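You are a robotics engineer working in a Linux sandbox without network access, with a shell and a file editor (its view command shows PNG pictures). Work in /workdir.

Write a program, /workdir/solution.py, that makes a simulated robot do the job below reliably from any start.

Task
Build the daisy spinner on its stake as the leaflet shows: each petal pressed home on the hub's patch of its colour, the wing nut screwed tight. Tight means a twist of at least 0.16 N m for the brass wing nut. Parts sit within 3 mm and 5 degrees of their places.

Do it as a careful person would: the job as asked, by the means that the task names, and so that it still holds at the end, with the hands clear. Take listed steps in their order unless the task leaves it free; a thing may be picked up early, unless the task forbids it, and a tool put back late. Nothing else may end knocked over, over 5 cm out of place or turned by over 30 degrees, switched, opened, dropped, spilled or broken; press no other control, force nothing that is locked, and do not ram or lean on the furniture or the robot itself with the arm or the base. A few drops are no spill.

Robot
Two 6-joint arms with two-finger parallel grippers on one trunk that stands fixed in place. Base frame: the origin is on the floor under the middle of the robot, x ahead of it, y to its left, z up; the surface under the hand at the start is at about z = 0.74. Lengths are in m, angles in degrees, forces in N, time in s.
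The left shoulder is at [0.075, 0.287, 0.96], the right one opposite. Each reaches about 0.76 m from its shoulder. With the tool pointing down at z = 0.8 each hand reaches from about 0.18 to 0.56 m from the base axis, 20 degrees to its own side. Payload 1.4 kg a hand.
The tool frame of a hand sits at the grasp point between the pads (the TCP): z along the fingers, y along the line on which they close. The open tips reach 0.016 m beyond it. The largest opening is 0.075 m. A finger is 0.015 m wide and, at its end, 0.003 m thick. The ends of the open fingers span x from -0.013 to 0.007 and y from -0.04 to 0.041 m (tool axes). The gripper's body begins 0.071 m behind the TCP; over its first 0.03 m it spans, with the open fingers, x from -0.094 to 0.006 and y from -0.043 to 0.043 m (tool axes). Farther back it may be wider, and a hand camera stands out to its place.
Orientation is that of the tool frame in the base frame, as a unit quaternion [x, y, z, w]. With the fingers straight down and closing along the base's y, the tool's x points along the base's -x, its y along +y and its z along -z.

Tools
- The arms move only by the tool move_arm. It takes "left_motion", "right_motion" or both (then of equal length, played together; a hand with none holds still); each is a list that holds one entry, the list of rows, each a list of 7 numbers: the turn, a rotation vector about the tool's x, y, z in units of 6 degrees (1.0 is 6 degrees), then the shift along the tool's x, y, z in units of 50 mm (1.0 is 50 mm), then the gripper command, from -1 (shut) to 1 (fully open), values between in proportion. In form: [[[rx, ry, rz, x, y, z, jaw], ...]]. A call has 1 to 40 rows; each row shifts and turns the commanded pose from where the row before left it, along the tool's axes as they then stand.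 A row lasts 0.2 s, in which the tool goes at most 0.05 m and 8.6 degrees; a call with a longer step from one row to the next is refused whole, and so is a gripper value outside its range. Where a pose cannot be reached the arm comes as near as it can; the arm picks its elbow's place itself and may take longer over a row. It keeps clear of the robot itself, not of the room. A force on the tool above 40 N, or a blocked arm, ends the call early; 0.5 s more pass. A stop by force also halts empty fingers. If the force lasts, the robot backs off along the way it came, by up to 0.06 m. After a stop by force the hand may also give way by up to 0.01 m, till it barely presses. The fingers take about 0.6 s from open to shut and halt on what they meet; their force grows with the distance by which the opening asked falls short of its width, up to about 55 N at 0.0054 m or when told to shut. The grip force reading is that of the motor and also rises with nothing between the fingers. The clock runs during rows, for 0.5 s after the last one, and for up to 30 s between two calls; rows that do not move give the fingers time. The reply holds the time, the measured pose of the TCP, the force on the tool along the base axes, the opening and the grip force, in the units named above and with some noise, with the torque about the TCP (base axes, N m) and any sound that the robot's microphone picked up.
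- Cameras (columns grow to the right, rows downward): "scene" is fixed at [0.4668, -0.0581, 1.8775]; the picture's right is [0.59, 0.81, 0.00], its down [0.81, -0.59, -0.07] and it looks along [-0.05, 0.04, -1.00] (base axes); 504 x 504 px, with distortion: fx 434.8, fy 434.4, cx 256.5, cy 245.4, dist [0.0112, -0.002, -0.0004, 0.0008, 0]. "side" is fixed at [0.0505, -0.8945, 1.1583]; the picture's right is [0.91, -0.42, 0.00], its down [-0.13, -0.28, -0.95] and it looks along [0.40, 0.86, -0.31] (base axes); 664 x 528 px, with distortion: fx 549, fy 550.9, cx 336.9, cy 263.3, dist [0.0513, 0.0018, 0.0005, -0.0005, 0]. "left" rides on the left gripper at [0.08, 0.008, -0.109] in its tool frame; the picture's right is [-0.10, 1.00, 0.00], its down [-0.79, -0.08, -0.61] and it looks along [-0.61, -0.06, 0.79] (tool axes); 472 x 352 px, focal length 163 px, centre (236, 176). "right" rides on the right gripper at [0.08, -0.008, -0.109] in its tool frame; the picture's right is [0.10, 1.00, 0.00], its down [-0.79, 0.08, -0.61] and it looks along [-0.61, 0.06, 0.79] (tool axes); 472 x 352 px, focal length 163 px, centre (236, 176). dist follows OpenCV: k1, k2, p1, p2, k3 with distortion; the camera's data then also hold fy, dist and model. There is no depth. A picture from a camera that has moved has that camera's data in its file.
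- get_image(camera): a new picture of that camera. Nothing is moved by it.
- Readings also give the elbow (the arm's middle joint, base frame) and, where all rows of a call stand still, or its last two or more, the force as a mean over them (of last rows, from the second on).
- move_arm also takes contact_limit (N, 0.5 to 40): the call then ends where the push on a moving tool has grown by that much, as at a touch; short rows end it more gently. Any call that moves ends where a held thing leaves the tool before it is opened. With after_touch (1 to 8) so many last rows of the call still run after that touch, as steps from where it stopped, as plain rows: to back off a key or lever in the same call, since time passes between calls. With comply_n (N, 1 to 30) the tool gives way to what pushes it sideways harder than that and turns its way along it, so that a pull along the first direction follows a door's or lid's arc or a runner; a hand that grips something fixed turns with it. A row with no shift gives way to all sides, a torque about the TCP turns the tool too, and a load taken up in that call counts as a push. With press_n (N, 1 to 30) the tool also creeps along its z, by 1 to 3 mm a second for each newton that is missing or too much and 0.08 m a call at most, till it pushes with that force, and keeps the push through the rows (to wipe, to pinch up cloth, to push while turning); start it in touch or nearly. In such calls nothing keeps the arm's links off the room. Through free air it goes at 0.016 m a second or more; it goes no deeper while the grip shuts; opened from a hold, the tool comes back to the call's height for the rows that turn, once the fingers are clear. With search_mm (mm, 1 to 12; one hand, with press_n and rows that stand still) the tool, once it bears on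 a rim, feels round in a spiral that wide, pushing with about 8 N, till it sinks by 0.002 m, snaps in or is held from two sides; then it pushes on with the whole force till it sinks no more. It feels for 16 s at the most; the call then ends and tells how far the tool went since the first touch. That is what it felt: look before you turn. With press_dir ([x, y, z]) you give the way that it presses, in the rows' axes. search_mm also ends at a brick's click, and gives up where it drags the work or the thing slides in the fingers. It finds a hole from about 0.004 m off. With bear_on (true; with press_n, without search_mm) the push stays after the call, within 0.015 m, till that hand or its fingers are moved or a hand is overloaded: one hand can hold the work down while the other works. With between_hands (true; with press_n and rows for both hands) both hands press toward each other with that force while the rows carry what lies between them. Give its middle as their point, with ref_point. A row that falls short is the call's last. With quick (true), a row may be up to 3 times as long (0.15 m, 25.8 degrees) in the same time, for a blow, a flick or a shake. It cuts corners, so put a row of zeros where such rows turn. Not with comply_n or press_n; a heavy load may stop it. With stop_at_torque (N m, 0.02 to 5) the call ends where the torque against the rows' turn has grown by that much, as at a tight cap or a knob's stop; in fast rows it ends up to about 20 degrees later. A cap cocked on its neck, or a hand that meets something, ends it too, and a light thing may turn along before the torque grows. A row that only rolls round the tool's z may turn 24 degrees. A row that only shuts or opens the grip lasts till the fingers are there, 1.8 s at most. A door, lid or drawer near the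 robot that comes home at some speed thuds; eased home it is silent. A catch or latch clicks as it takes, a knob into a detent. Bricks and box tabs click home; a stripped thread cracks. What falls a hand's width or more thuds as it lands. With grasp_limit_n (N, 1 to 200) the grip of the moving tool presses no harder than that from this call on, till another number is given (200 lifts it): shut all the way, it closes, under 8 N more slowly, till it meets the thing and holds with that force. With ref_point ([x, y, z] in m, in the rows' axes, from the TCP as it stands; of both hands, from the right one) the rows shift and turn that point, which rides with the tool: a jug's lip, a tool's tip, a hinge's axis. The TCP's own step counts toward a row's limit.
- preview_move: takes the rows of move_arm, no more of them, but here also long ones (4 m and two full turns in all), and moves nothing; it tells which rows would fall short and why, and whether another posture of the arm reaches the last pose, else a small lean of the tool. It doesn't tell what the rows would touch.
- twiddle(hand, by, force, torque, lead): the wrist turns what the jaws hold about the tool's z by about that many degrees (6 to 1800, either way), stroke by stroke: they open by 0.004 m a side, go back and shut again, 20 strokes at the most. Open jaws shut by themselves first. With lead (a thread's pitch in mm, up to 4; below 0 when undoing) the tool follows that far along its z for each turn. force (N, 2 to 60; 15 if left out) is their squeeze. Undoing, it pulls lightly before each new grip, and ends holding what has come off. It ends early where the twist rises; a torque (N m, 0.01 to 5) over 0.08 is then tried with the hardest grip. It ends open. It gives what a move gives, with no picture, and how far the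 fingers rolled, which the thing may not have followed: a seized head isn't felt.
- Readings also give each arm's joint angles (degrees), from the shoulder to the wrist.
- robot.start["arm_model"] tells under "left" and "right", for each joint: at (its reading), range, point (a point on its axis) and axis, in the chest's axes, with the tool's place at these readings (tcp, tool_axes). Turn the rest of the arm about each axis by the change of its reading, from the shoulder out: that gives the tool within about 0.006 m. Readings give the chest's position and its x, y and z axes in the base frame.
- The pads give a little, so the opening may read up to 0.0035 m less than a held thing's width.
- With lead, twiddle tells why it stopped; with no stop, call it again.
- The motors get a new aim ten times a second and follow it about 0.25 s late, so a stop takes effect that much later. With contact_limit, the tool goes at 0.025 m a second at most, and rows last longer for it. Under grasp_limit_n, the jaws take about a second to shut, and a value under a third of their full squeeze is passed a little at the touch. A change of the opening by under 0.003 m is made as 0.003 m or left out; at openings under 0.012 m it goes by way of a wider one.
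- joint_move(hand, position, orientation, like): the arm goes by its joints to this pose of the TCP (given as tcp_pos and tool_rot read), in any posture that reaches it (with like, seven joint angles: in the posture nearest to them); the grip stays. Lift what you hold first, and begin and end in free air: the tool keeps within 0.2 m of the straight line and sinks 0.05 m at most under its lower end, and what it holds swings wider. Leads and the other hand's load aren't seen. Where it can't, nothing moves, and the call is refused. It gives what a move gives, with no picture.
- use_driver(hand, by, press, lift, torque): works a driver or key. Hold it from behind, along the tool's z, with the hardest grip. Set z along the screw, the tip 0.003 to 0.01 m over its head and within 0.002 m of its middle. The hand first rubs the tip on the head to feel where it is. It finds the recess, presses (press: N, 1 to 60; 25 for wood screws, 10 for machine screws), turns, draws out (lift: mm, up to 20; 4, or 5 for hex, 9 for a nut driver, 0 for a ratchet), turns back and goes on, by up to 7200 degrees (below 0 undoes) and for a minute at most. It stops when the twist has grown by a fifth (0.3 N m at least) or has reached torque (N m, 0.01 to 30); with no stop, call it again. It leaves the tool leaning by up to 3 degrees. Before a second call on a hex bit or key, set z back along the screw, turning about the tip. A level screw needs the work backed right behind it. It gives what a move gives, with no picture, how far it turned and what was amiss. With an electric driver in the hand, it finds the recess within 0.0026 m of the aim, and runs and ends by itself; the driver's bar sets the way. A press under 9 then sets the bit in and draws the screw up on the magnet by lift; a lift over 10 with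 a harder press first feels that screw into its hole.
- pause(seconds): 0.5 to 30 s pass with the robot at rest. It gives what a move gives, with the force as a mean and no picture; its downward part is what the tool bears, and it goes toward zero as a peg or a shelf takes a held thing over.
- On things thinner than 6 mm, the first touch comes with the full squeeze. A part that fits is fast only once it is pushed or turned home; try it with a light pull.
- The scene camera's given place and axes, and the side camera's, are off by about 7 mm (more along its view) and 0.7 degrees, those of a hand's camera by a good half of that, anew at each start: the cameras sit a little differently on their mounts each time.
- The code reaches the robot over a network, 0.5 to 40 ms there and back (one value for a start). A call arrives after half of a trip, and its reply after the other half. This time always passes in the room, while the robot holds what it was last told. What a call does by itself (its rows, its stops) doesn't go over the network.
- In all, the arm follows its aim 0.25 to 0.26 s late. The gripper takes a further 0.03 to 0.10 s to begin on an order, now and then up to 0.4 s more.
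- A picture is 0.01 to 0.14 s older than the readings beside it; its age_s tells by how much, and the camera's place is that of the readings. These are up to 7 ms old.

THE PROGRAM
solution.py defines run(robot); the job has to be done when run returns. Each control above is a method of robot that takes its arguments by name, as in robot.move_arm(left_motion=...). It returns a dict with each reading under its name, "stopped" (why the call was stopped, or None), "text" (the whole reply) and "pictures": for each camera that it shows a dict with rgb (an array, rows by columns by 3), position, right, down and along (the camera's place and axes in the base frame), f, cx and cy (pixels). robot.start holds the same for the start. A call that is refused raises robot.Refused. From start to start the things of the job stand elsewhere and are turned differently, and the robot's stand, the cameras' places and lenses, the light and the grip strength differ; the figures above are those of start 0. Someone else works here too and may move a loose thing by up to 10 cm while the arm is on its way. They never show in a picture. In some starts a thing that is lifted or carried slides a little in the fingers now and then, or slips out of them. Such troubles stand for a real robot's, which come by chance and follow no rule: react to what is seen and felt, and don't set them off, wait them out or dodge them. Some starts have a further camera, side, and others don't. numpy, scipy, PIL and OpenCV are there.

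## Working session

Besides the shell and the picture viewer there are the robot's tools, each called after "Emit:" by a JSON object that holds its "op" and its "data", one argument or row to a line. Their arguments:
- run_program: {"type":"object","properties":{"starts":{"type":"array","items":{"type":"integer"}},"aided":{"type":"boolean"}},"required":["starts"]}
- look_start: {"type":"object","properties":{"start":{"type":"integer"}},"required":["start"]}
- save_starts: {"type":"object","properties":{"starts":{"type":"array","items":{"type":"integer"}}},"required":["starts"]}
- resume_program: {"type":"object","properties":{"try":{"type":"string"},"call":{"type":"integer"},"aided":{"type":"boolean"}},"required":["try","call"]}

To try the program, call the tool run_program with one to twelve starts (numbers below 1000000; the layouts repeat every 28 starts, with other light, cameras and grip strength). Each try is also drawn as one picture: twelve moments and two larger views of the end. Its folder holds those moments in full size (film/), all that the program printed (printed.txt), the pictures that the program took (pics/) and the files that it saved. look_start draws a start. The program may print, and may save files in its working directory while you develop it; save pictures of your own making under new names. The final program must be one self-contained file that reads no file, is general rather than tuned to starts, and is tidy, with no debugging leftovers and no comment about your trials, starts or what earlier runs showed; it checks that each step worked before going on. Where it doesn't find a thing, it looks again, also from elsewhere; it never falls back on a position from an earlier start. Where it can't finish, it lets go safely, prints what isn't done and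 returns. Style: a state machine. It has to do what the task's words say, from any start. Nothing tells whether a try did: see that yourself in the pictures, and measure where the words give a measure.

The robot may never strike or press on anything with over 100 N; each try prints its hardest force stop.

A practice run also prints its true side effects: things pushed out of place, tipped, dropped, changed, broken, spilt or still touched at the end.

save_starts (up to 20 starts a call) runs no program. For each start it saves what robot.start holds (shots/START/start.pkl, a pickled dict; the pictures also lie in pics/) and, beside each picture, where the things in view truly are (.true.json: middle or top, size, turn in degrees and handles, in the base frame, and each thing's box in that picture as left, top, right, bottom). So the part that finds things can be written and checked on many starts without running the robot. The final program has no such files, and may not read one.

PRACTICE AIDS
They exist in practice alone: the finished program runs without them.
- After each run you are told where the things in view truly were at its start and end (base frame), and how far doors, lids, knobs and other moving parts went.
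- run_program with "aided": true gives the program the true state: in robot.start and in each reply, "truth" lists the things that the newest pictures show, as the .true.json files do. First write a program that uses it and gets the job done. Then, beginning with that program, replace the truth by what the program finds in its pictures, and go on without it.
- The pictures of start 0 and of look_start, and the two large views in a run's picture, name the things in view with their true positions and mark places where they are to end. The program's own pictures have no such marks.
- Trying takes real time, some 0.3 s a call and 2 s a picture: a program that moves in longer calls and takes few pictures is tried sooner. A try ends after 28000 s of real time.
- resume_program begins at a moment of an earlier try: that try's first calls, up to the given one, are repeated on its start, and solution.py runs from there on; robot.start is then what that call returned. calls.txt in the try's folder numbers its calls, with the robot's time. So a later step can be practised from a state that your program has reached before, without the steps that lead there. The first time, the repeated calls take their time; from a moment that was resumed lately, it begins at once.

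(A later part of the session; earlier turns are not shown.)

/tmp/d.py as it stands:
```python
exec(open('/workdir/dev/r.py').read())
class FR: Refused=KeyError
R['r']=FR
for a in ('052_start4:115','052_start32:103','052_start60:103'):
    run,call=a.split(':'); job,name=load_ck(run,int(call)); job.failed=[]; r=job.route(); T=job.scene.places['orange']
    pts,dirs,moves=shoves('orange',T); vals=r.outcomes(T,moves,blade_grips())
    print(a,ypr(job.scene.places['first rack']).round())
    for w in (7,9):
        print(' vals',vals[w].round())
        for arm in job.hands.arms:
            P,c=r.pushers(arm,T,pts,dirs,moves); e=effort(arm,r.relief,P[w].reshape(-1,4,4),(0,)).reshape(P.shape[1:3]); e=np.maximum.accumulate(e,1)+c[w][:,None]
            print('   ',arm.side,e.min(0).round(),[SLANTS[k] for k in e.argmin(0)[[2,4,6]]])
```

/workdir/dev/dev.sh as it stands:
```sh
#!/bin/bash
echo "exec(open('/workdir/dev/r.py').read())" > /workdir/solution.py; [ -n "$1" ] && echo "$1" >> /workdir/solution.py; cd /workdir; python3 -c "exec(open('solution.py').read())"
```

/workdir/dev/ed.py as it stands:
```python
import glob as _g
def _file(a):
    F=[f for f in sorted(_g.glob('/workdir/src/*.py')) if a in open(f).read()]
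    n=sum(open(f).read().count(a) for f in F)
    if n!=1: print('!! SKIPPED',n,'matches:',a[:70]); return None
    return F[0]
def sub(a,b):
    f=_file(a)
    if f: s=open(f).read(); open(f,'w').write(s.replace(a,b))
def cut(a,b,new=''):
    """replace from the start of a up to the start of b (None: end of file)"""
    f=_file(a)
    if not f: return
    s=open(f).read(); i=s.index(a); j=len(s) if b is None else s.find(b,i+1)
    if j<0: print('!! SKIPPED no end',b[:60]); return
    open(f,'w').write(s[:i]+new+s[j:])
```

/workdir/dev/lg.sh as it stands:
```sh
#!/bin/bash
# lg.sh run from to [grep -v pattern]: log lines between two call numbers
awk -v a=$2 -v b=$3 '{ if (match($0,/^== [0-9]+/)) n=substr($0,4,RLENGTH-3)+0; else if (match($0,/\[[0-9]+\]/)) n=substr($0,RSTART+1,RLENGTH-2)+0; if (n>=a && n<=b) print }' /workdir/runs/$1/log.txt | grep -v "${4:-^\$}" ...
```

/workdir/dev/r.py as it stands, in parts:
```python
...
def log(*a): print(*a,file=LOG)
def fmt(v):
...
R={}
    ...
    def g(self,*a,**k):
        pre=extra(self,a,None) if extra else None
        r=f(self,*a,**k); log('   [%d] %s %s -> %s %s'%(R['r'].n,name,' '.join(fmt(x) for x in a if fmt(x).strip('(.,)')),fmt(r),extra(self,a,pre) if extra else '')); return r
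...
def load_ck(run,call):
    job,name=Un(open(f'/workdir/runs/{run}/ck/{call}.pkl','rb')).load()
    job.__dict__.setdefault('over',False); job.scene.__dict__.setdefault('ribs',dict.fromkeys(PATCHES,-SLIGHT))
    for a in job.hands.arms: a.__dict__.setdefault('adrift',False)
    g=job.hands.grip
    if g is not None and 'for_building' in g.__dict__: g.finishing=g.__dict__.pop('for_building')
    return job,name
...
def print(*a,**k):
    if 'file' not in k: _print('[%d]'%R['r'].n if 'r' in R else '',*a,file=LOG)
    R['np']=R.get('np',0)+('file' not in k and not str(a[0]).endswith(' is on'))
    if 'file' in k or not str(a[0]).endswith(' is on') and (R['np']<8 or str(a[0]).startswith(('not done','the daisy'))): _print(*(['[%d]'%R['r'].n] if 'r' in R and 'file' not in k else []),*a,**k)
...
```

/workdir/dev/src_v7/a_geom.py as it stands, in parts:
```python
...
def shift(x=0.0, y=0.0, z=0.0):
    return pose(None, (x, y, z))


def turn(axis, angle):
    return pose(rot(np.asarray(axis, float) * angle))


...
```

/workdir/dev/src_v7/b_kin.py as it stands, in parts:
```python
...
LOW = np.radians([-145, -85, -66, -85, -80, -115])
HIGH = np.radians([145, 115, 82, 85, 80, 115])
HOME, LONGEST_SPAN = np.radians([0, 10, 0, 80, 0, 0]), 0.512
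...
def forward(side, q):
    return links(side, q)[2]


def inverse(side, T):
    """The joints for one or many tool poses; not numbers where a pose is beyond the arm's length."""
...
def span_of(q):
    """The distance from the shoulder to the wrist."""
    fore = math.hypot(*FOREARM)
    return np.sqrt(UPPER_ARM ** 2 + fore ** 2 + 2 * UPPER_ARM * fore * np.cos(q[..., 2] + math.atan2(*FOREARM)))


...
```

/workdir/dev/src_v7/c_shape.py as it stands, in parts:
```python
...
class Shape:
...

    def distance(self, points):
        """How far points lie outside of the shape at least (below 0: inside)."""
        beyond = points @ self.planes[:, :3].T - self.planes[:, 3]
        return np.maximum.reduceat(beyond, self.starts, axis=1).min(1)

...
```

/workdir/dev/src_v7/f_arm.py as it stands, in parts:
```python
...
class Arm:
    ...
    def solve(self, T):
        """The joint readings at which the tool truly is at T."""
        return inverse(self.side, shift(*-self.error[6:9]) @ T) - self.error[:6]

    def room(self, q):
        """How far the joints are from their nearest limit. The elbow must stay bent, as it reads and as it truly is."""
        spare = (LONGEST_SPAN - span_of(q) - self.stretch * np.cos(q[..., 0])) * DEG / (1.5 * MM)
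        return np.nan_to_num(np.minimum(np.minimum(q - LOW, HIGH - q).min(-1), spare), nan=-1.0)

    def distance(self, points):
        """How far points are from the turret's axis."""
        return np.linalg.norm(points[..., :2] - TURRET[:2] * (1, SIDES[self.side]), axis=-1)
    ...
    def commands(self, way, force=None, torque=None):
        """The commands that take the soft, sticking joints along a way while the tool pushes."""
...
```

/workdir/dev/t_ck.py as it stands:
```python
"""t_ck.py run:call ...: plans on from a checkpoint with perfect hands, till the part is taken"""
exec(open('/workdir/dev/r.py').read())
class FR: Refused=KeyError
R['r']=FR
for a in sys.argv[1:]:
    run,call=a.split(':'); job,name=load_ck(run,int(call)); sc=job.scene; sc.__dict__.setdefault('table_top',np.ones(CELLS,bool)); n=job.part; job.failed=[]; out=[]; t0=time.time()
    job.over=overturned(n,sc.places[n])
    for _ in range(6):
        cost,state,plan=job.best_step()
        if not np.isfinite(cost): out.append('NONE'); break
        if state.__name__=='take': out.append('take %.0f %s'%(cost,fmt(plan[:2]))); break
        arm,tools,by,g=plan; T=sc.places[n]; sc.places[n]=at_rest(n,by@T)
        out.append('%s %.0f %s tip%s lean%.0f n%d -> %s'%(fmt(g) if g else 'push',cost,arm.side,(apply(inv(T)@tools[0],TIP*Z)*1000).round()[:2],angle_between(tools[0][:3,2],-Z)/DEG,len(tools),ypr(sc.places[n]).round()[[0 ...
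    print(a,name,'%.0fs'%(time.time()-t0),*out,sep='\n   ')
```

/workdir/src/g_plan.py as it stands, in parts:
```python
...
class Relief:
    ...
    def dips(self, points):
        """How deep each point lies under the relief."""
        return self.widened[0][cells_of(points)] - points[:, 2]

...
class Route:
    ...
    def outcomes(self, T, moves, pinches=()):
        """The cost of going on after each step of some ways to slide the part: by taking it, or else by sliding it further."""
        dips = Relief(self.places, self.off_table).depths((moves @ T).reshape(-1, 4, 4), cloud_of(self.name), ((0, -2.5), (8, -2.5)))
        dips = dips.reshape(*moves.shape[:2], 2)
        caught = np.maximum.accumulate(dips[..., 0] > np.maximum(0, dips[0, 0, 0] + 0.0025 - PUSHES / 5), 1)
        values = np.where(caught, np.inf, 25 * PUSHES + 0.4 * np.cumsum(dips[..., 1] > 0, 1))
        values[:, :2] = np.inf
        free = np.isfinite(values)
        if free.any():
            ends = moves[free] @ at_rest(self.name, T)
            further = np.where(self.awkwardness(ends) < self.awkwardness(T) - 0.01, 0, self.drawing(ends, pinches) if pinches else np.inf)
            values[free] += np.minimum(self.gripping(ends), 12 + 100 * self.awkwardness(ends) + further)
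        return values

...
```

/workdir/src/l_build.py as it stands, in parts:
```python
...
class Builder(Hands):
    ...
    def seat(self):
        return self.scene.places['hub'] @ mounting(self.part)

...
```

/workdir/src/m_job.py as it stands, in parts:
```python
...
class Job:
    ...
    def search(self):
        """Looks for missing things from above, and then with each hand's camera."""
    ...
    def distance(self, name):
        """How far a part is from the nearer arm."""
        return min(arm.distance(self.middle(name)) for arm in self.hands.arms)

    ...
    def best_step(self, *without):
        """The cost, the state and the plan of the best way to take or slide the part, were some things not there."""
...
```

View /workdir/view/a.png

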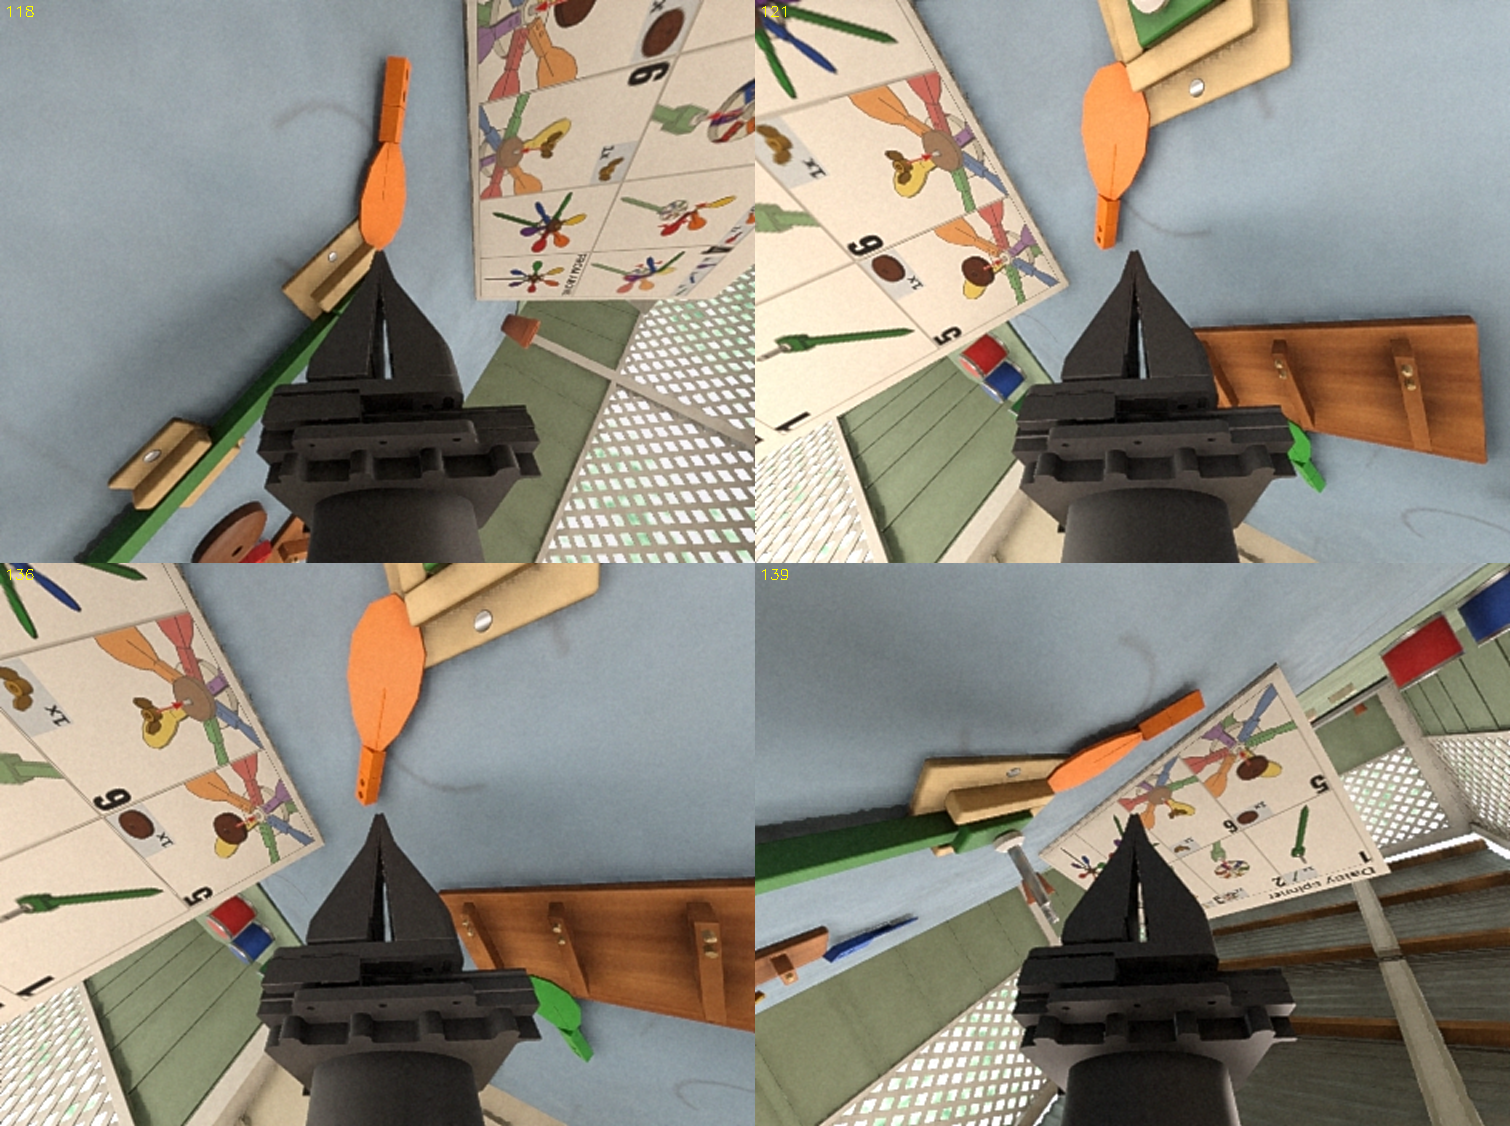

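```bash
cd /workdir && cat > /tmp/e3.py <<'P'
exec(open('/workdir/dev/ed.py').read())
sub('''        caught = np.maximum.accumulate(dips[..., 0] > np.maximum(0, dips[0, 0, 0] + 0.0025 - PUSHES / 5), 1)
        values = np.where(caught, np.inf, 25 * PUSHES + 0.4 * np.cumsum(dips[..., 1] > 0, 1))
''','''        caught, rubbing = (np.maximum.accumulate(dips[..., 0] > np.maximum(0, dips[0, 0, 0] + 0.0025 - easing * PUSHES), 1)
                           for easing in (0, 0.2))
        values = np.where(caught, np.inf, 25 * PUSHES + 0.4 * np.cumsum(dips[..., 1] > 0, 1) + 12 * rubbing)
''')
P
python3 /tmp/e3.py; python3 dev/t_ck.py 060_start98:130 060_start98:139 060_start98:107
python3 - <<'P'
import glob,re,collections
C=collections.defaultdict(list)
for f in sorted(glob.glob('/workdir/runs/04[5-9]_*/log.txt')+glob.glob('/workdir/runs/0[56]0_*/log.txt')):
    last=None
    for l in open(f):
        n=re.search(r'\[(\d+)\]',l); n=int(n.group(1)) if n else None
        if 'sight_seat' in l: last=n
        if 'down miss' in l: last=None
        if l.strip().startswith('!') and last and ('snap' in l or 'blocked' in l): C[f.split('/')[3]].append(str(n-last)+('B' if 'blocked' in l else ''))
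for k,v in C.items(): print(k,' '.join(v))
P
```

```text
060_start98:130
   decide
   7s
   push 41 left tip[26. 30.] lean42 n8 -> [-56. 580. 158.]
   take 10 (left,G(p24 [2. 0. 6.] o28))
060_start98:139
   decide
   5s
   push 40 left tip[26. 27.] lean42 n8 -> [-56. 580. 158.]
   take 10 (left,G(p24 [2. 0. 6.] o28))
060_start98:107
   decide
   5s
   push 35 left tip[26. 38.] lean55 n10 -> [-48. 606. 149.]
   take 11 (left,G(p36 [2. 0. 6.] o28))
045_start1 2 1 1 3 2 1
045_start10 2 1 2 2 1
045_start12 3 2 2 1 1
045_start13 1 2 4 2 1
045_start15 2 1 1 1 1
045_start2 2 2 1 2 1 1
045_start20 2 2 1 1 2 1
045_start24 1 2 1
045_start3 2 1 5 1 1 1
045_start6 2 1 2 2 2 1
048_start24 2
050_start16 2 2 2 4 4
050_start17 4 4 2 4 4 4
050_start19 2 2 4 4 2 4
050_start21 4 4 2 2 4 4
050_start22 4 2 4 4 4 2
050_start23 2 2 2 2 6 6
050_start24 2 4 2 4 4
050_start25 2 4 2 4 2
050_start26 2 4 4 4 2 2
050_start27 4 4 2 4 2 4
060_start102 2 4 2 2 2 4
060_start110 4 4 4 4 4
060_start116 4 2 2 2 2 2
060_start86 4 2 2 4 4 4 22B
060_start88 2 2 4 2 4B 2
060_start91 6 4 4 4 4 4
060_start92 2 4 2 2 2 2
060_start93 4 4 4 2 2 4
060_start95 2 4 2 4
060_start98 2 2 2 2 4
```

```bash
cd /workdir && W=170 dev/lg.sh 060_start86 570 660 "sight \|settle\|update [rygbpfs]\|calibrate\|choose" | head -60; sed -n 1,121p src/j_spinner.py
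```

```text
 ! [570] None snap ['heard: snap']
[572] the green is on
 [573] grip 0.0218 -> None w21.5
 SEAT green [0.2 -0.5 -1. -0.4 0.3 0.1]
 [576] track -> 0.8357 [-5.1 0.4 -0.3 494.9 5.2 777. ]
== 576 t729 cpu66 study centre left
 [584] update centre -> 0.9479 [-0.6 0. 0. 287. -54.5 740. ]
 [584] update nut -> 0.7995 [-81.2 0. 90. 309.3 -177.3 748.4]
== 584 t746 cpu67 decide centre right
 [584] best_take [-0.6 0. 0. 287. -54.5 740. ] False -> (0.3877,left,G(p7 [-0. -1. 4.] o70),[-0.6 0. 0. 287. -54.5 740. ]) 
== 584 t746 cpu67 take centre right
 ! [588] stopped in row 33 (left hand): the arm was blocked (arm near the robot's body); the commanded pose is now the measured one None []
[588] take: the left arm was stopped in row 33 (left hand): the arm was blocked (arm near the robot's body); the commanded pose is now the measured one
== 588 t760 cpu67 recover centre left
== 588 t760 cpu67 search centre left
 [591] update centre -> 0.9494 [2. 0. 0. 287.8 -51.7 740. ]
 [591] update nut -> 0.7985 [-80.5 6.3 90. 311.6 -173.6 748.4]
== 591 t767 cpu68 study centre None
 [597] update centre -> 0.9472 [0.3 0. 0. 286.8 -54.5 740. ]
 [597] update nut -> 0.8355 [-81.1 -0.2 90. 309.3 -177.6 748.4]
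== 597 t778 cpu68 decide centre right
 [597] best_take [0.3 0. 0. 286.8 -54.5 740. ] False -> (0.443,right,G(p-7 [-0. 1. 5.] o70),[0.3 0. 0. 286.8 -54.5 740. ]) 
== 597 t778 cpu69 take centre right
 [603] down miss [-2. -0.6 -0.7] F[0. 0. 1.]
 [605] grip 0 30 -> None w53.4
 [607] check_hold -> 0.9177 chg [1. 0.6 0.3 -0. -0. 0.7] plan [1. 0.6 0.3 0.6 -1.1 2.2] w53.4
== 607 t788 cpu69 carry centre right
 [607] best_put right G(p-6 [-1. 2. 2.] o70) False -> ([-74.9 0. 0. 495. 5.3 801. ],None) 
== 607 t788 cpu69 build_on_axle centre right
 [610] check_hold -> 0.8421 chg [0.2 -0.2 0.4 -0.1 0.1 -0.1] plan [1.2 0.5 0.7 0.5 -1. 2.1] w53.4
 [610] track -> 0.7919 [-4.9 0.6 0.2 495.1 4.4 777.3]
 [617] down miss [0.5 -0.7 -0. ] F[0. 1. 0.]
 [617] hop 0.094 0.077 -> 0.077 
 [618] down miss [0.2 -1. -2. ] F[-1. 1. -0.]
 [623] down miss [-0.8 0.2 -0.4] F[1. 0. 1.]
 [623] hop 0.08 0.064 -> 0.06362 
 [624] down miss [-0. 0.3 2.3] F[-0. -1. -0.]
[624] the centre is on
 [625] grip 0.062 -> None w61.6
 [627] track -> 0.8471 [-5. 0.2 -0. 495.1 4.7 777.4]
== 627 t811 cpu70 study nut right
 [633] update nut -> 0.8557 [-80.9 1.1 90. 309.8 -176.7 748.4]
== 633 t819 cpu71 decide nut right
 [633] best_take [-80.9 1.1 90. 309.8 -176.7 748.4] False -> (10.4,left,G(p-0 [-0. -6. 17.] o58),[-80.9 0. 90. 309.8 -176.7 748.4]) 
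== 633 t819 cpu79 take nut right
 [640] grip 0.058 -> None w58.1
 [645] grip 0.058 -> None w58.1
[645] take: there is no free way for the left arm
== 645 t838 cpu80 recover nut left
== 645 t838 cpu80 search nut left
 [648] update nut -> 0.797 [-80.5 6.9 90. 311.5 -173.6 748.4]
== 648 t838 cpu80 study nut None
 [653] grip 0.062 -> None w61.6
 [655] grip 0.062 -> None w61.6
 [658] update nut -> 0.8733 [-80.7 -0.1 90. 309.5 -176.5 748.4]
== 658 t848 cpu81 decide nut right
 [658] best_take [-80.7 -0.1 90. 309.5 -176.5 748.4] False -> (15.93,right,G(p-0 [-0. -6. 17.] o58),[-80.7 0. 90. 309.5 -176.5 748.4]) 
== 658 t848 cpu90 take nut right
# -------------------------------------------------------------- the spinner

ORDER = ('hub', 'yellow', 'orange', 'red', 'purple', 'blue', 'green', 'centre', 'nut')
# Heights over the table: the parts' undersides as they are put on, the axle's shoulder, its end, and the tight nut's foot.
LEVELS = {'hub': 0.036, 'centre': 0.060, 'nut': 0.0837}
SHOULDER, AXLE_END, NUT_HOME = 0.076, 0.089, 0.076
THREAD_PITCH = 0.00125


def mounting(name):
    """A built part's pose in the hub's frame."""
    if name in PATCHES:
        return turn(Z, PATCHES[name] * DEG) @ shift(0.0291, 0, 0.0118)
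    return shift(z=LEVELS[name] - LEVELS['hub'])


@functools.lru_cache(2)
def rotor_shape(names):
    shape = Shape()
    for name in names:
        shape.add(SHAPES[name], mounting(name))
    return shape.done(3)


class Spinner:
    """The stake and what has been built on it."""

    def __init__(self, scene):
        self.scene, self.places, self.built = scene, scene.places, []

    @property
    def due(self):
        return next((name for name in ORDER if name not in self.built), None)

    @property
    def loose(self):
        return [name for name in LOOSE if name not in self.built]

    @property
    def rotor(self):
        return tuple(name for name in self.built if name != 'nut')

    def axle(self, level):
        """The point of the axle at a height, as it was last seen."""
        if not self.built:
            return apply(self.places['stake'], level * Z)
        name = 'centre' if 'centre' in self.built else 'hub'
        return apply(self.places[name], 0.012 * Z) + (level - LEVELS[name] - 0.012) * Z

    def hub_for(self, colour):
        """The hub's pose with a colour's patch over the shaft, where the stake can bear a push."""
        yaw = heading(self.places['stake'][:3, 0]) + (180 - PATCHES[colour]) * DEG
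        return pose(rot(Z * yaw), self.axle(LEVELS['hub']))

    def turn_needed(self, colour):
        return wrap(heading(self.hub_for(colour)[:3, 0]) - heading(self.places['hub'][:3, 0]))

    def goals(self, name):
        """The poses in which a part may be built in, each with a cost."""
        if name in PATCHES:
            return [((self.places['hub'] if name == self.due else self.hub_for(name)) @ mounting(name), 0.0)]
        first = self.hub_for(ORDER[1]) @ mounting(name)
        return [(first @ turn(Z, yaw * DEG), 2.0 * (name == 'hub' and yaw > 0)) for yaw in range(0, 360, 15)]

    def outlook(self, name):
        """The fixed things and the spinner, as they will be when a part is due."""
        places = self.scene.without(*self.loose)
        if name in ('centre', 'nut') and name != self.due:
            places['rotor'] = shift(z=-0.008) @ places['stake']
        elif name != self.due:
            places['hub'] = self.hub_for(name)
        return places

    def put_hub(self, T):
        for name in self.rotor:
            self.places[name] = T @ mounting(name)

    def spin_seen(self, picture, fronts):
        """How far the hub has turned from its last pose, by where its colours show."""
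        yaws, scores = np.radians(np.arange(-180, 180, 3)), 0
        turns = np.array([self.places['hub'] @ turn(Z, yaw) for yaw in yaws])
        for colour in PATCHES:
            along = [(x, y, 0.008) for x in (15, 30, 55, 75, 95) for y in (-3, 3)] if colour in self.built else \
                [(x, y, 0.0) for x in (-10, 0, 10) for y in (-5, 5)]
            points = apply(mounting(colour), np.array(along) * (MM, MM, 1))
            points = (points @ turns[:, :3, :3].transpose(0, 2, 1) + turns[:, None, :3, 3]).reshape(-1, 3)
            shares = sample(picture.share(colour), picture.project(points)[None])[0]
            scores = scores + np.where(picture.shows(points, fronts), shares, 0.3).reshape(len(yaws), -1).mean(1)
        return yaws[np.argmax(ndimage.gaussian_filter1d(scores, 1.5, mode='wrap') - 0.05 * abs(yaws))]

    def track_stake(self, pictures):
        """Fits the cradle to some pictures, and then the stake that lies loose in it."""
        T = self.places['stake']
        T = (search(SHAPES[STAND], [T], pictures[0], 0.015) or [(0, T)])[0][1]
        T = fit(SHAPES[STAND], T, pictures, leeway(1, 2, 6, 4), COARSE)[0]
        cradle = fit(SHAPES['cradle'], T, pictures, leeway(1, 2, 6, 4), FINE, [(SHAPES['stake'], T)])[0]
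        score = np.mean([likeness(SHAPES['cradle'], cradle, picture, [(SHAPES['stake'], cradle)])[0] for picture in pictures])
        if score < 0.3:
            raise Setback('the cradle was not seen where it should be')
        self.places['cradle'] = cradle
        self.places['stake'] = fit(SHAPES['stake'], cradle, pictures, leeway(0.3, 0.5, 2, 0.3), (FINE[0], *FINE),
                                   [(SHAPES['cradle'], cradle)])[0]
        return score

    def track(self, pictures, fronts=(), anew=True):
        """Fits the stake, or what is built on it, to some pictures."""
        if not self.built:
            return self.track_stake(pictures)
        fronts, name, T = list(fronts), 'centre' if 'centre' in self.built else 'hub', self.places['hub']
        if anew:
            shape, T = rotor_shape(self.rotor), T @ turn(Z, self.spin_seen(pictures[0], fronts))
            T = (search(shape, [T], pictures[0], 0.02, fronts) or [(0, T)])[0][1]
            T = fit(shape, frame(Z, T[:3, 0], T[:3, 3]), pictures, leeway(1.5, 5, 8, 3), COARSE[1:], fronts)[0]
        fronts += [(SHAPES[other], T @ mounting(other)) for other in self.rotor if other != name]
        known = leeway(1.5, 3, 3, 2.5) if anew else leeway(1, 2, 2, 1)
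        T = fit(SHAPES[name], T @ mounting(name), pictures, known, (FINE[0], *FINE), fronts)[0]
        score = np.mean([likeness(SHAPES[name], T, picture, fronts)[0] for picture in pictures])
        if score < 0.3:
            raise Setback(f'the {name} was not seen where it should be')
        self.put_hub(T @ inv(mounting(name)))
        return score
```

```bash
cd /workdir && sed -n 672,677p runs/060_start88/calls.txt | cut -c1-600; grep -n "blocked" runs/0[4-6]*/log.txt | grep '!' | sed 's/the commanded.*//; s/runs\///; s/log.txt:[0-9]*: *//' | cut -c1-150
```

```text
672 904.1 s preview_move
673 905.3 s move_arm
674 905.3 s preview_move
675 907.1 s move_arm
676 909.6 s move_arm
677 910.9 s move_arm
040_start7/! [34] stopped in row 1 (left hand): the arm was blocked; 
040_start7/! [48] stopped in row 3 (left hand): the arm was blocked; 
060_start86/! [588] stopped in row 33 (left hand): the arm was blocked (arm near the robot's body); 
060_start88/! [675] stopped in row 4 (left hand): the arm was blocked; 
```

```bash
cd /workdir && python3 - <<'P'
exec(open('/workdir/dev/r.py').read())
class FR: Refused=KeyError
R['r']=FR
import re
def lags(run,colour):
    L=open(f'/workdir/runs/{run}/log.txt').read().split('\n')
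    ns=[int(l.split()[1]) for l in L if l.startswith('== ') and 'build_petal '+colour in l]
    for n in ns:
        job,name=load_ck(run,n); h=job.hands; arm=h.arm
        T=h.seat()@turn(Y,2.5*DEG)@shift(z=-0.001)@inv(h.held); q=arm.solve(T); out=[]
        for f in (7,14,21,28):
            c=arm.commands([q],-f*Z)[0]; g=gap(c,forward(arm.side,q)); qq=inverse(arm.side,c)
            out.append('%dN %.0fmm %.1fdeg j%.1f'%(f,g[0]*1000,g[1]/DEG,abs(qq-q).max()/DEG))
        print(run,colour,arm.side,fmt(T),'room %.1f'%(arm.room(q)/DEG),*out,sep=' | ')
for c in ORDER[1:7]: lags('060_start88',c)
lags('060_start91','yellow'); lags('050_start23','blue'); lags('050_start23','green')
P
```

```text
060_start88 | yellow | left | [ 131.7   39.  -178.9  531.1  -41.2  808.5] | room 44.3 | 7N 50mm 8.0deg j3.7 | 14N 104mm 17.1deg j8.2 | 21N 156mm 26.1deg j12.8 | 28N 206mm 35.1deg j17.3
060_start88 | orange | left | [138.6  38.9 178.4 524.1 -43.4 807.5] | room 50.0 | 7N 50mm 8.2deg j4.2 | 14N 105mm 17.4deg j8.9 | 21N 158mm 26.6deg j13.6 | 28N 207mm 35.8deg j18.3
060_start88 | red | left | [135.4  38.8 179.4 524.5 -40.7 809.8] | room 49.5 | 7N 52mm 8.1deg j3.3 | 14N 106mm 17.1deg j7.9 | 21N 158mm 26.2deg j12.5 | 28N 207mm 35.3deg j17.1
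060_start88 | purple | left | [137.5  38.2 179.9 524.9 -41.2 806.7] | room 48.0 | 7N 57mm 8.6deg j3.7 | 14N 111mm 17.6deg j8.2 | 21N 162mm 26.7deg j12.8 | 28N 211mm 35.7deg j17.3
060_start88 | blue | left | [134.1  38.1 177.9 525.1 -39.4 807.6] | room 48.5 | 7N 60mm 9.2deg j3.9 | 14N 114mm 18.2deg j8.4 | 21N 165mm 27.2deg j12.9 | 28N 214mm 36.2deg j17.5
060_start88 | green | left | [134.6  38.6 179.7 525.3 -38.5 806.7] | room 49.3 | 7N 62mm 9.3deg j3.8 | 14N 115mm 18.3deg j8.4 | 21N 166mm 27.4deg j12.9 | 28N 215mm 36.4deg j17.5
060_start88 | green | left | [ 134.7   37.9 -178.8  523.1  -36.2  805.5] | room 48.9 | 7N 50mm 7.2deg j3.4 | 14N 103mm 16.0deg j7.1 | 21N 153mm 24.9deg j11.5 | 28N 202mm 33.7deg j15.9
060_start91 | yellow | left | [-135.8   14.3 -179.7  444.3   96.4  808.8] | room 43.0 | 7N 24mm 3.9deg j2.7 | 14N 48mm 7.2deg j4.7 | 21N 72mm 10.6deg j6.7 | 28N 95mm 14.0deg j8.6
050_start23 | blue | left | [173.9  13.4 179.8 444.8 108.5 809.4] | room 50.7 | 7N 18mm 2.6deg j1.3 | 14N 43mm 6.3deg j3.3 | 21N 66mm 9.9deg j5.3 | 28N 90mm 13.6deg j7.3
050_start23 | green | left | [-175.4   15.4  180.   444.3  102.6  806.2] | room 52.2 | 7N 28mm 3.7deg j3.1 | 14N 53mm 7.6deg j5.1 | 21N 78mm 11.5deg j7.1 | 28N 102mm 15.4deg j9.1
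```

```bash
cd /workdir && cat src/b_kin.py | sed -n 1,45p; grep -n "def robot_shape" -A10 src/d_things.py; sed -n 585,590p runs/060_start86/calls.txt; python3 - <<'P'
exec(open('/workdir/dev/r.py').read())
class FR: Refused=KeyError
R['r']=FR
job,name=load_ck('060_start86',588); a=job.hands.arm; print(name,a.side,np.degrees(a.joints).round(1),fmt(a.pose),fmt(a.read_pose)); print(a.reply['text'][:900])
for c,n in ((584,'take'),(633,'take')):
    job,name=load_ck('060_start86',c); job.failed=[]; cost,state,plan=job.best_step(); arm,g,st=plan; T=shift(z=HOVER)@st@g.pose
    print(c,arm.side,fmt(T),np.degrees(arm.solve(T)).round(1),np.degrees(arm.joints).round(1), np.degrees(arm.error[:6]).round(1))
P
```

```text
# -------------------------------------------------------------- kinematics
# Joints here: turret, shoulder, elbow, wrist pitch, wrist swing, roll; all
# zero with the upper arm upright and the forearm and tool pointing ahead.

SIDES = {'left': 1, 'right': -1}
TURRET = np.array([0.06, 0.3, 0.96])
SHOULDER_OUT, UPPER_ARM, FOREARM, WRIST = 0.02, 0.264, (0.245, 0.06), 0.074
WRIST_TO_TCP, WRIST_MOTOR = np.array([0.044, 0.0, 0.1663]), 0.08
TOOL_AT_ZERO = np.array([[0.0, 0, 1], [0, 1, 0], [-1, 0, 0]])
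LOW = np.radians([-145, -85, -66, -85, -80, -115])
HIGH = np.radians([145, 115, 82, 85, 80, 115])
HOME, LONGEST_SPAN = np.radians([0, 10, 0, 80, 0, 0]), 0.512


def links(side, q):
    """Each joint's place and axis, and the tool's pose."""
    R = rot(Z * q[0])
    places = [TURRET * (1, SIDES[side], 1)]
    axes = [Z, R[:, 1], R[:, 1], R[:, 1]]
    places.append(places[-1] + R[:, 0] * SHOULDER_OUT)
    for angle, link in zip(q[1:4], ((0, 0, UPPER_ARM), (FOREARM[0], 0, FOREARM[1]), (WRIST, 0, 0))):
        R = R @ rot(Y * angle)
        places.append(places[-1] + R @ link)
    axes.append(R[:, 2])
    R = R @ rot(Z * q[4])
    axes.append(R[:, 0])
    places.append(places[-1])
    R = R @ rot(X * q[5]) @ TOOL_AT_ZERO
    return np.array(places), np.array(axes), pose(R, places[-1] + R @ WRIST_TO_TCP)


def forward(side, q):
    return links(side, q)[2]


def inverse(side, T):
    """The joints for one or many tool poses; not numbers where a pose is beyond the arm's length."""
    w = T[..., :3, 3] - T[..., :3, :3] @ WRIST_TO_TCP - TURRET * (1, SIDES[side], 1)
    turret = np.arctan2(w[..., 1], w[..., 0])
    M = T[..., :3, :3] @ TOOL_AT_ZERO.T
    c, s = np.cos(turret)[..., None], np.sin(turret)[..., None]
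    ahead, aside = c * M[..., 0, :] + s * M[..., 1, :], c * M[..., 1, :] - s * M[..., 0, :]
    swing = np.arcsin(np.clip(aside[..., 0], -1, 1))
    pitch = np.arctan2(-M[..., 2, 0], ahead[..., 0])
    roll = np.arctan2(-aside[..., 2], aside[..., 1])
38:def robot_shape():
39-    """The robot's platform, its trunk and the feet of its arms, in the base frame."""
40-    shape = Shape().box(-200, 158, -430, 430, 840, 868).box(-200, 75, -75, 75, 868, 1600)
41-    return shape.drum(50, 868, 1010, 12, (60, 300)).drum(50, 868, 1010, 12, (60, -300)).done()
42-
43-
44-def leaflet_shape():
45-    """The origin is on the table under the middle of its lower edge, and it leans back along x."""
46-    def level(x0, x1, z):
47-        return rectangle(x0, x1, -210, 210, z)
48-
585 746.3 s preview_move
586 752.9 s move_arm
587 753.3 s preview_move
588 760.3 s move_arm
589 760.6 s preview_move
590 767.2 s move_arm
recover left [-65.3  54.  -22.8  66.4  10.8  43.3] [ 68.3 -14.2 179.7 317.1 -36.2 815.7] [ 71.  -13.  177.4 286.9 -49.  814.6]
time_s: 760.3
left_tcp_pos: [0.2869, -0.049, 0.8146]
left_tool_rot: [0.81, 0.575, 0.105, -0.047]
left_wrist_force: [1.1, -0.7, 0.5]
left_moment: [-0.02, 0.06, 0.03]
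left_gripper_width: 0.0702
left_grip_force: 0.0
left_joint angles: [65.3, 54.0, 0.0, 67.2, 66.4, 100.8, -43.3]
left_elbow: [0.1568, 0.088, 1.115]
left hand out of reach, approached as far as the arm can: row 32 (row 32: the arm would meet the robot's body; short by 0.004 m and 1.0 degrees)
right_tcp_pos: [0.1959, -0.5514, 0.9699]
right_tool_rot: [0.503, 0.864, -0.001, -0.002]
right_wrist_force: [0.1, -0.3, -1.0]
right_moment: [0.02, 0.0, -0.01]
right_gripper_width: 0.0
right_grip_force: 35.3
right_joint angles: [-61.3, 12.8, 0.0, 92.7, 74.7, 90.2, -0.9]
right_elbow: [0.0981, -0.3691, 1.217]
left joints allow a turn about the tool's z of: [70.0, -170.0]
chest position: [0.0001, 0.0001, 0.9598]
chest axes: [[1.0, 0.0, 0.0], [0.
584 left [ 59.4 -15.  180.  284.6 -58.6 809.6] [-71.3  54.9 -22.8  65.7  11.7  46. ] [61.3 12.5  2.  74.9  0.   1.3] [ 0.2 -0.2  0.6  1.7 -0.4  2.6]
633 left [   9.1  -10.  -180.   290.7 -179.7  808. ] [-75.7  65.7 -45.1  66.4  10.3  93. ] [61.3 13.5  1.9 74.7 -0.6  0.9] [ 0.2 -0.2  0.6  1.7 -0.4  2.6]
```

```bash
cd /workdir && cat > /tmp/e4.py <<'P'
exec(open('/workdir/dev/ed.py').read())
cut('''    def room(self, q):''','''    def distance(self, points):''','''    def room(self, q):
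        """How far the joints are from their nearest limit. The elbow must stay off the trunk, and bent as it truly is."""
        bend = (LONGEST_SPAN - span_of(q) - self.stretch * np.cos(q[..., 0])) / (1.5 * MM)
        spare = np.minimum(bend, (elbow_gap(self.side, q) - 0.085) / (3 * MM)) * DEG
        return np.nan_to_num(np.minimum(np.minimum(q - LOW, HIGH - q).min(-1), spare), nan=-1.0)

''')
P
python3 /tmp/e4.py; sed -n 45,70p src/b_kin.py; W=150 dev/lg.sh 060_start110 775 926 "sight \|settle\|update [rygbpfs]\|calibrate\|choose\|down miss" | head -60
```

```text
    roll = np.arctan2(-aside[..., 2], aside[..., 1])
    out = np.hypot(w[..., 0], w[..., 1]) - SHOULDER_OUT - WRIST * np.cos(pitch)
    up = w[..., 2] + WRIST * np.sin(pitch)
    fore = math.hypot(*FOREARM)
    c = (out * out + up * up - UPPER_ARM ** 2 - fore ** 2) / (2 * UPPER_ARM * fore)
    bend = np.arccos(np.where(abs(c) <= 1, c, np.nan))
    shoulder = np.arctan2(out, up) - np.arctan2(fore * np.sin(bend), UPPER_ARM + fore * c)
    elbow = bend - math.atan2(*FOREARM)
    return np.stack([turret, shoulder, elbow, wrap(pitch - shoulder - elbow), swing, roll], -1)


def span_of(q):
    """The distance from the shoulder to the wrist."""
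    fore = math.hypot(*FOREARM)
    return np.sqrt(UPPER_ARM ** 2 + fore ** 2 + 2 * UPPER_ARM * fore * np.cos(q[..., 2] + math.atan2(*FOREARM)))


def jacobian(side, q):
    """Turn and shift of the tool, in its own axes, for a turn of each joint."""
    places, axes, T = links(side, q)
    R = T[:3, :3]
    return np.vstack([(axes @ R).T, (np.cross(axes, T[:3, 3] - places) @ R).T])


 [775] grip 0.0537 -> None w54.0
== 776 t974 cpu95 study nut right
 [782] update nut -> 0.8677 [15.8 0. 0. 357.8 -27.7 740. ]
== 782 t980 cpu96 decide nut right
 [782] best_take [15.8 0. 0. 357.8 -27.7 740. ] False -> (1.188,left,G(p24 [1. 0. 5.] o31),[15.8 0. 0. 357.8 -27.7 740. ]) 
== 782 t980 cpu96 take nut right
 [796] grip 0 30 -> None w16.2
 [798] check_hold -> 0.6649 chg [0.5 0.1 -0.8 0.3 0.1 -0. ] plan [0.5 0.1 -0.8 1. 0.1 1.2] w16.2
== 798 t1002 cpu96 carry nut left
 [798] best_put left G(p24 [-0. -0. 4.] o31) False -> ([-30.6 0. 0. 536. 53.9 825.8],None) 
== 798 t1002 cpu96 build_on_axle nut left
 [801] check_hold -> 0.6968 chg [0.1 2.6 -0. -0.5 0.1 0.4] plan [0.6 2.6 -0.8 0.4 0.1 1.6] w16.2
 [804] check_hold -> 0.7219 chg [0.4 0.4 0.3 -0.4 -0. 0.2] plan [1. 3. -0.5 -0. 0.1 1.9] w16.2
 [804] track -> 0.7078 [-3.8 -1.1 -0.3 536.4 52.1 777.4]
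 [810] hop 0.094 0.0797 (0,5.5) -> 0.08896 
 [816] hop 0.094 0.0797 -> 0.08914 
 [820] hop 0.094 0.0797 -> 0.08896 
 [825] hop 0.094 0.0797 -> 0.08891 
 [831] hop 0.094 0.0797 -> 0.08908 
 [835] hop 0.094 0.0797 -> 0.0887 
 [841] hop 0.094 0.0797 -> 0.08752 
 [846] hop 0.094 0.0797 -> 0.08839 
 [850] hop 0.094 0.0797 -> 0.08843 
 [856] hop 0.094 0.0797 -> 0.08849 
 [859] hop 0.094 0.0797 -> 0.08821 
 [864] hop 0.094 0.0797 -> 0.088 
 [870] hop 0.094 0.0797 -> 0.08827 
 [876] hop 0.094 0.0797 -> 0.08814 
[876] build_on_axle: the nut did not find the thread
== 876 t1084 cpu97 recover nut left
== 878 t1088 cpu97 carry nut aside left
 [878] best_put left G(p27 [0. -0. 3.] o31) True -> ([-90. 0. 0. 343. -113. 740.],[-90. 0. 0. 343. -113. 740.]) 
 [881] check_hold -> 0.6965 chg [0.3 0.2 -1.4 0. 0.1 -0. ] plan [1.2 3.2 -1.9 0. 0.2 1.9] w15.9
 [881] bare -> True 
 [884] grip 0.025 -> None w25.1
== 885 t1106 cpu107 study nut left
 [893] update nut -> 0.8602 [-90.4 0. 0. 341.8 -113.2 740. ]
== 893 t1123 cpu108 decide nut right
 [893] best_take [-90.4 0. 0. 341.8 -113.2 740. ] False -> (2.078,right,G(p-36 [-1. 0. 6.] o31),[-90.4 0. 0. 341.8 -113.2 740. ]) 
== 893 t1123 cpu108 take nut right
 [903] grip 0 30 -> None w15.9
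 [905] check_hold -> 0.7379 chg [-0.5 0.8 -0.1 -0.1 -0.1 -0.3] plan [-0.5 0.8 -0.1 -2.2 -0.1 -1.7] w15.9
== 905 t1133 cpu108 carry nut right
 [905] best_put right G(p-35 [2. 0. 8.] o31) False -> ([-135.6 0. 0. 535.7 52.4 825.1],None) 
== 905 t1133 cpu108 build_on_axle nut right
 [908] check_hold -> 0.6947 chg [0.3 -0.3 0.3 -0.1 -0.1 -0.1] plan [-0.2 0.5 0.2 -2.4 -0.2 -1.8] w15.9
 [911] check_hold -> 0.7023 chg [0.4 -0. 1.3 0. 0.5 -0.2] plan [0.2 0.4 1.5 -2.4 0.3 -2. ] w15.9
 [911] track -> 0.6885 [-3.7 -0. 1.2 536.4 52.3 777.9]
 [918] hop 0.094 0.0797 (0,5.5) -> 0.08764 
 [924] hop 0.094 0.0797 -> 0.08159 
[924] the nut is on
 [925] grip 0.025 -> None w25.1
== 926 t1156 cpu109 run_nut nut right
```

```bash
cd /workdir && cat > /tmp/e5.py <<'P'
exec(open('/workdir/dev/ed.py').read())
sub('''def jacobian(side, q):''','''def elbow_gap(side, q):
    """The distance from the elbow to the trunk."""
    out = SHOULDER_OUT + UPPER_ARM * np.sin(q[..., 1])
    x, y = TURRET[0] + out * np.cos(q[..., 0]), TURRET[1] + SIDES[side] * out * np.sin(q[..., 0])
    return np.hypot(np.maximum(0, x - TRUNK), np.maximum(0, y - TRUNK))


def jacobian(side, q):''')
sub('''TURRET = np.array([0.06, 0.3, 0.96])
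''','''TURRET, TRUNK = np.array([0.06, 0.3, 0.96]), 0.075
''')
P
python3 /tmp/e5.py; grep -n "START" dev/d.py | head -5; grep "^== 7[34]" runs/060_start86/log.txt | head -4; dev/dev.sh "RESUME={86:('060_start86',738),110:('060_start110',926)}.get(START)"; python3 dev/t_ck.py 060_start86:584 060_start86:633 060_start102:56 060_start102:98 060_start88:785
```

```text
19:START=int(os.getcwd().split('start')[-1]) if '_start' in os.getcwd() else None
== 738 t995 cpu126 choose nut left
== 738 t995 cpu126 run_nut nut left
== 740 t1002 cpu126 recover nut right
== 740 t1002 cpu126 calibrate nut right
060_start86:584
   decide
   0s
   take 0 (right,G(p7 [0. 1. 5.] o70))
060_start86:633
   decide
   8s
   take 16 (right,G(p-0 [-0. -6. 17.] o58))
060_start102:56
   decide
   7s
   take 13 (right,G(p-0 [-0. -3. 15.] o58))
060_start102:98
   decide
   9s
   take 9 (right,G(p-0 [-0. -5. 16.] o58))
060_start88:785
   decide
   10s
   take 13 (left,G(p-0 [-0. -5. 15.] o58))
```

Emit:
{"op": "resume_program", "data": {
  "try": "060_start86",
  "call": 738,
  "aided": true
}}

```text
start 86: the program ran to its end; ended at 1273 s after 124 calls; force stops 0; side effects: none; picture: runs/061_start86/film.png
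truly, at the start (base frame, m): spinner hub middle [0.283, 0.261, 0.752], turned -97.0 degrees; daisy centre middle [0.36, -0.097, 0.748], turned 41.0 degrees; red petal middle [0.551, -0.08, 0.748], turned -178.0 degrees; orange petal middle [0.573, 0.091, 0.748], turned 158.0 degrees; yellow petal middle [0.475, -0.341, 0.748], turned 99.0 degrees; green petal middle [0.26, 0.118, 0.748], turned 41.0 degrees; blue petal middle [0.45, 0.092, 0.749], turned 20.0 degrees; purple petal middle [0.553, 0.295, 0.76], turned -167.0 degrees; brass wing nut middle [0.276, -0.18, 0.748], turned -81.0 degrees; right petal rack middle [0.521, -0.236, 0.754], turned -92.0 degrees; spinner stake middle [0.358, 0.0, 0.787], turned -90.0 degrees; left petal rack middle [0.531, 0.252, 0.754], turned 90.0 degrees
truly, at the end (base frame, m): spinner hub middle [0.45, 0.0, 0.788], turned -6.0 degrees; daisy centre middle [0.45, 0.0, 0.808], turned 119.0 degrees; red petal middle [0.528, -0.007, 0.795], turned -5.0 degrees; orange petal middle [0.497, 0.062, 0.795], turned -6.0 degrees; yellow petal middle [0.416, 0.069, 0.794], turned -4.0 degrees; green petal middle [0.372, 0.008, 0.795], turned -6.0 degrees; blue petal middle [0.405, -0.063, 0.795], turned -5.0 degrees; purple petal middle [0.484, -0.07, 0.796], turned -5.0 degrees; brass wing nut middle [0.45, 0.0, 0.83], turned 31.0 degrees
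[789] run_nut: the centre was not seen where it should be
[861] the daisy spinner is built
y -1/3/-1/2 o -0/-2/0/0 r 0/1/0/1 p -0/3/1/1 b -1/1/0/1 g 0/0/0/0 nutz 0
cpu 5 mem 168
```

Emit:
{"op": "resume_program", "data": {
  "try": "060_start110",
  "call": 926,
  "aided": true
}}

```text
start 110: the program ran to its end; ended at 1536 s after 209 calls; force stops 1, the hardest at 40 N; side effects: none; picture: runs/062_start110/film.png
truly, at the start (base frame, m): spinner hub middle [0.334, 0.346, 0.752], turned -122.0 degrees; daisy centre middle [0.637, -0.005, 0.748], turned -140.0 degrees; red petal middle [0.443, -0.116, 0.751], turned 131.0 degrees; orange petal middle [0.608, -0.076, 0.748], turned -100.0 degrees; yellow petal middle [0.309, -0.053, 0.748], turned -38.0 degrees; green petal middle [0.46, 0.272, 0.756], turned -80.0 degrees; blue petal middle [0.612, -0.251, 0.752], turned 153.0 degrees; purple petal middle [0.62, 0.347, 0.748], turned 74.0 degrees; brass wing nut middle [0.352, -0.204, 0.748], turned 52.0 degrees; right petal rack middle [0.488, -0.215, 0.754], turned -92.0 degrees; spinner stake middle [0.407, 0.05, 0.787], turned -90.0 degrees; left petal rack middle [0.546, 0.235, 0.754], turned 109.0 degrees
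truly, at the end (base frame, m): spinner hub middle [0.512, 0.05, 0.788], turned 44.0 degrees; daisy centre middle [0.512, 0.05, 0.808], turned -171.0 degrees; red petal middle [0.568, 0.104, 0.795], turned 44.0 degrees; orange petal middle [0.498, 0.126, 0.795], turned 40.0 degrees; yellow petal middle [0.437, 0.07, 0.795], turned 43.0 degrees; green petal middle [0.455, -0.004, 0.795], turned 43.0 degrees; blue petal middle [0.529, -0.026, 0.795], turned 44.0 degrees; purple petal middle [0.586, 0.029, 0.795], turned 44.0 degrees; brass wing nut middle [0.512, 0.05, 0.83], turned 44.0 degrees
[934] run_nut: the centre was not seen where it should be
[1071] run_nut: the centre was not seen where it should be
[1134] the daisy spinner is built
y -0/1/0/-1 o -1/-5/0/-4 r -0/-0/0/0 p -1/0/0/0 b -0/-2/0/0 g 1/-1/0/-1 nutz 0
cpu 7 mem 169
```

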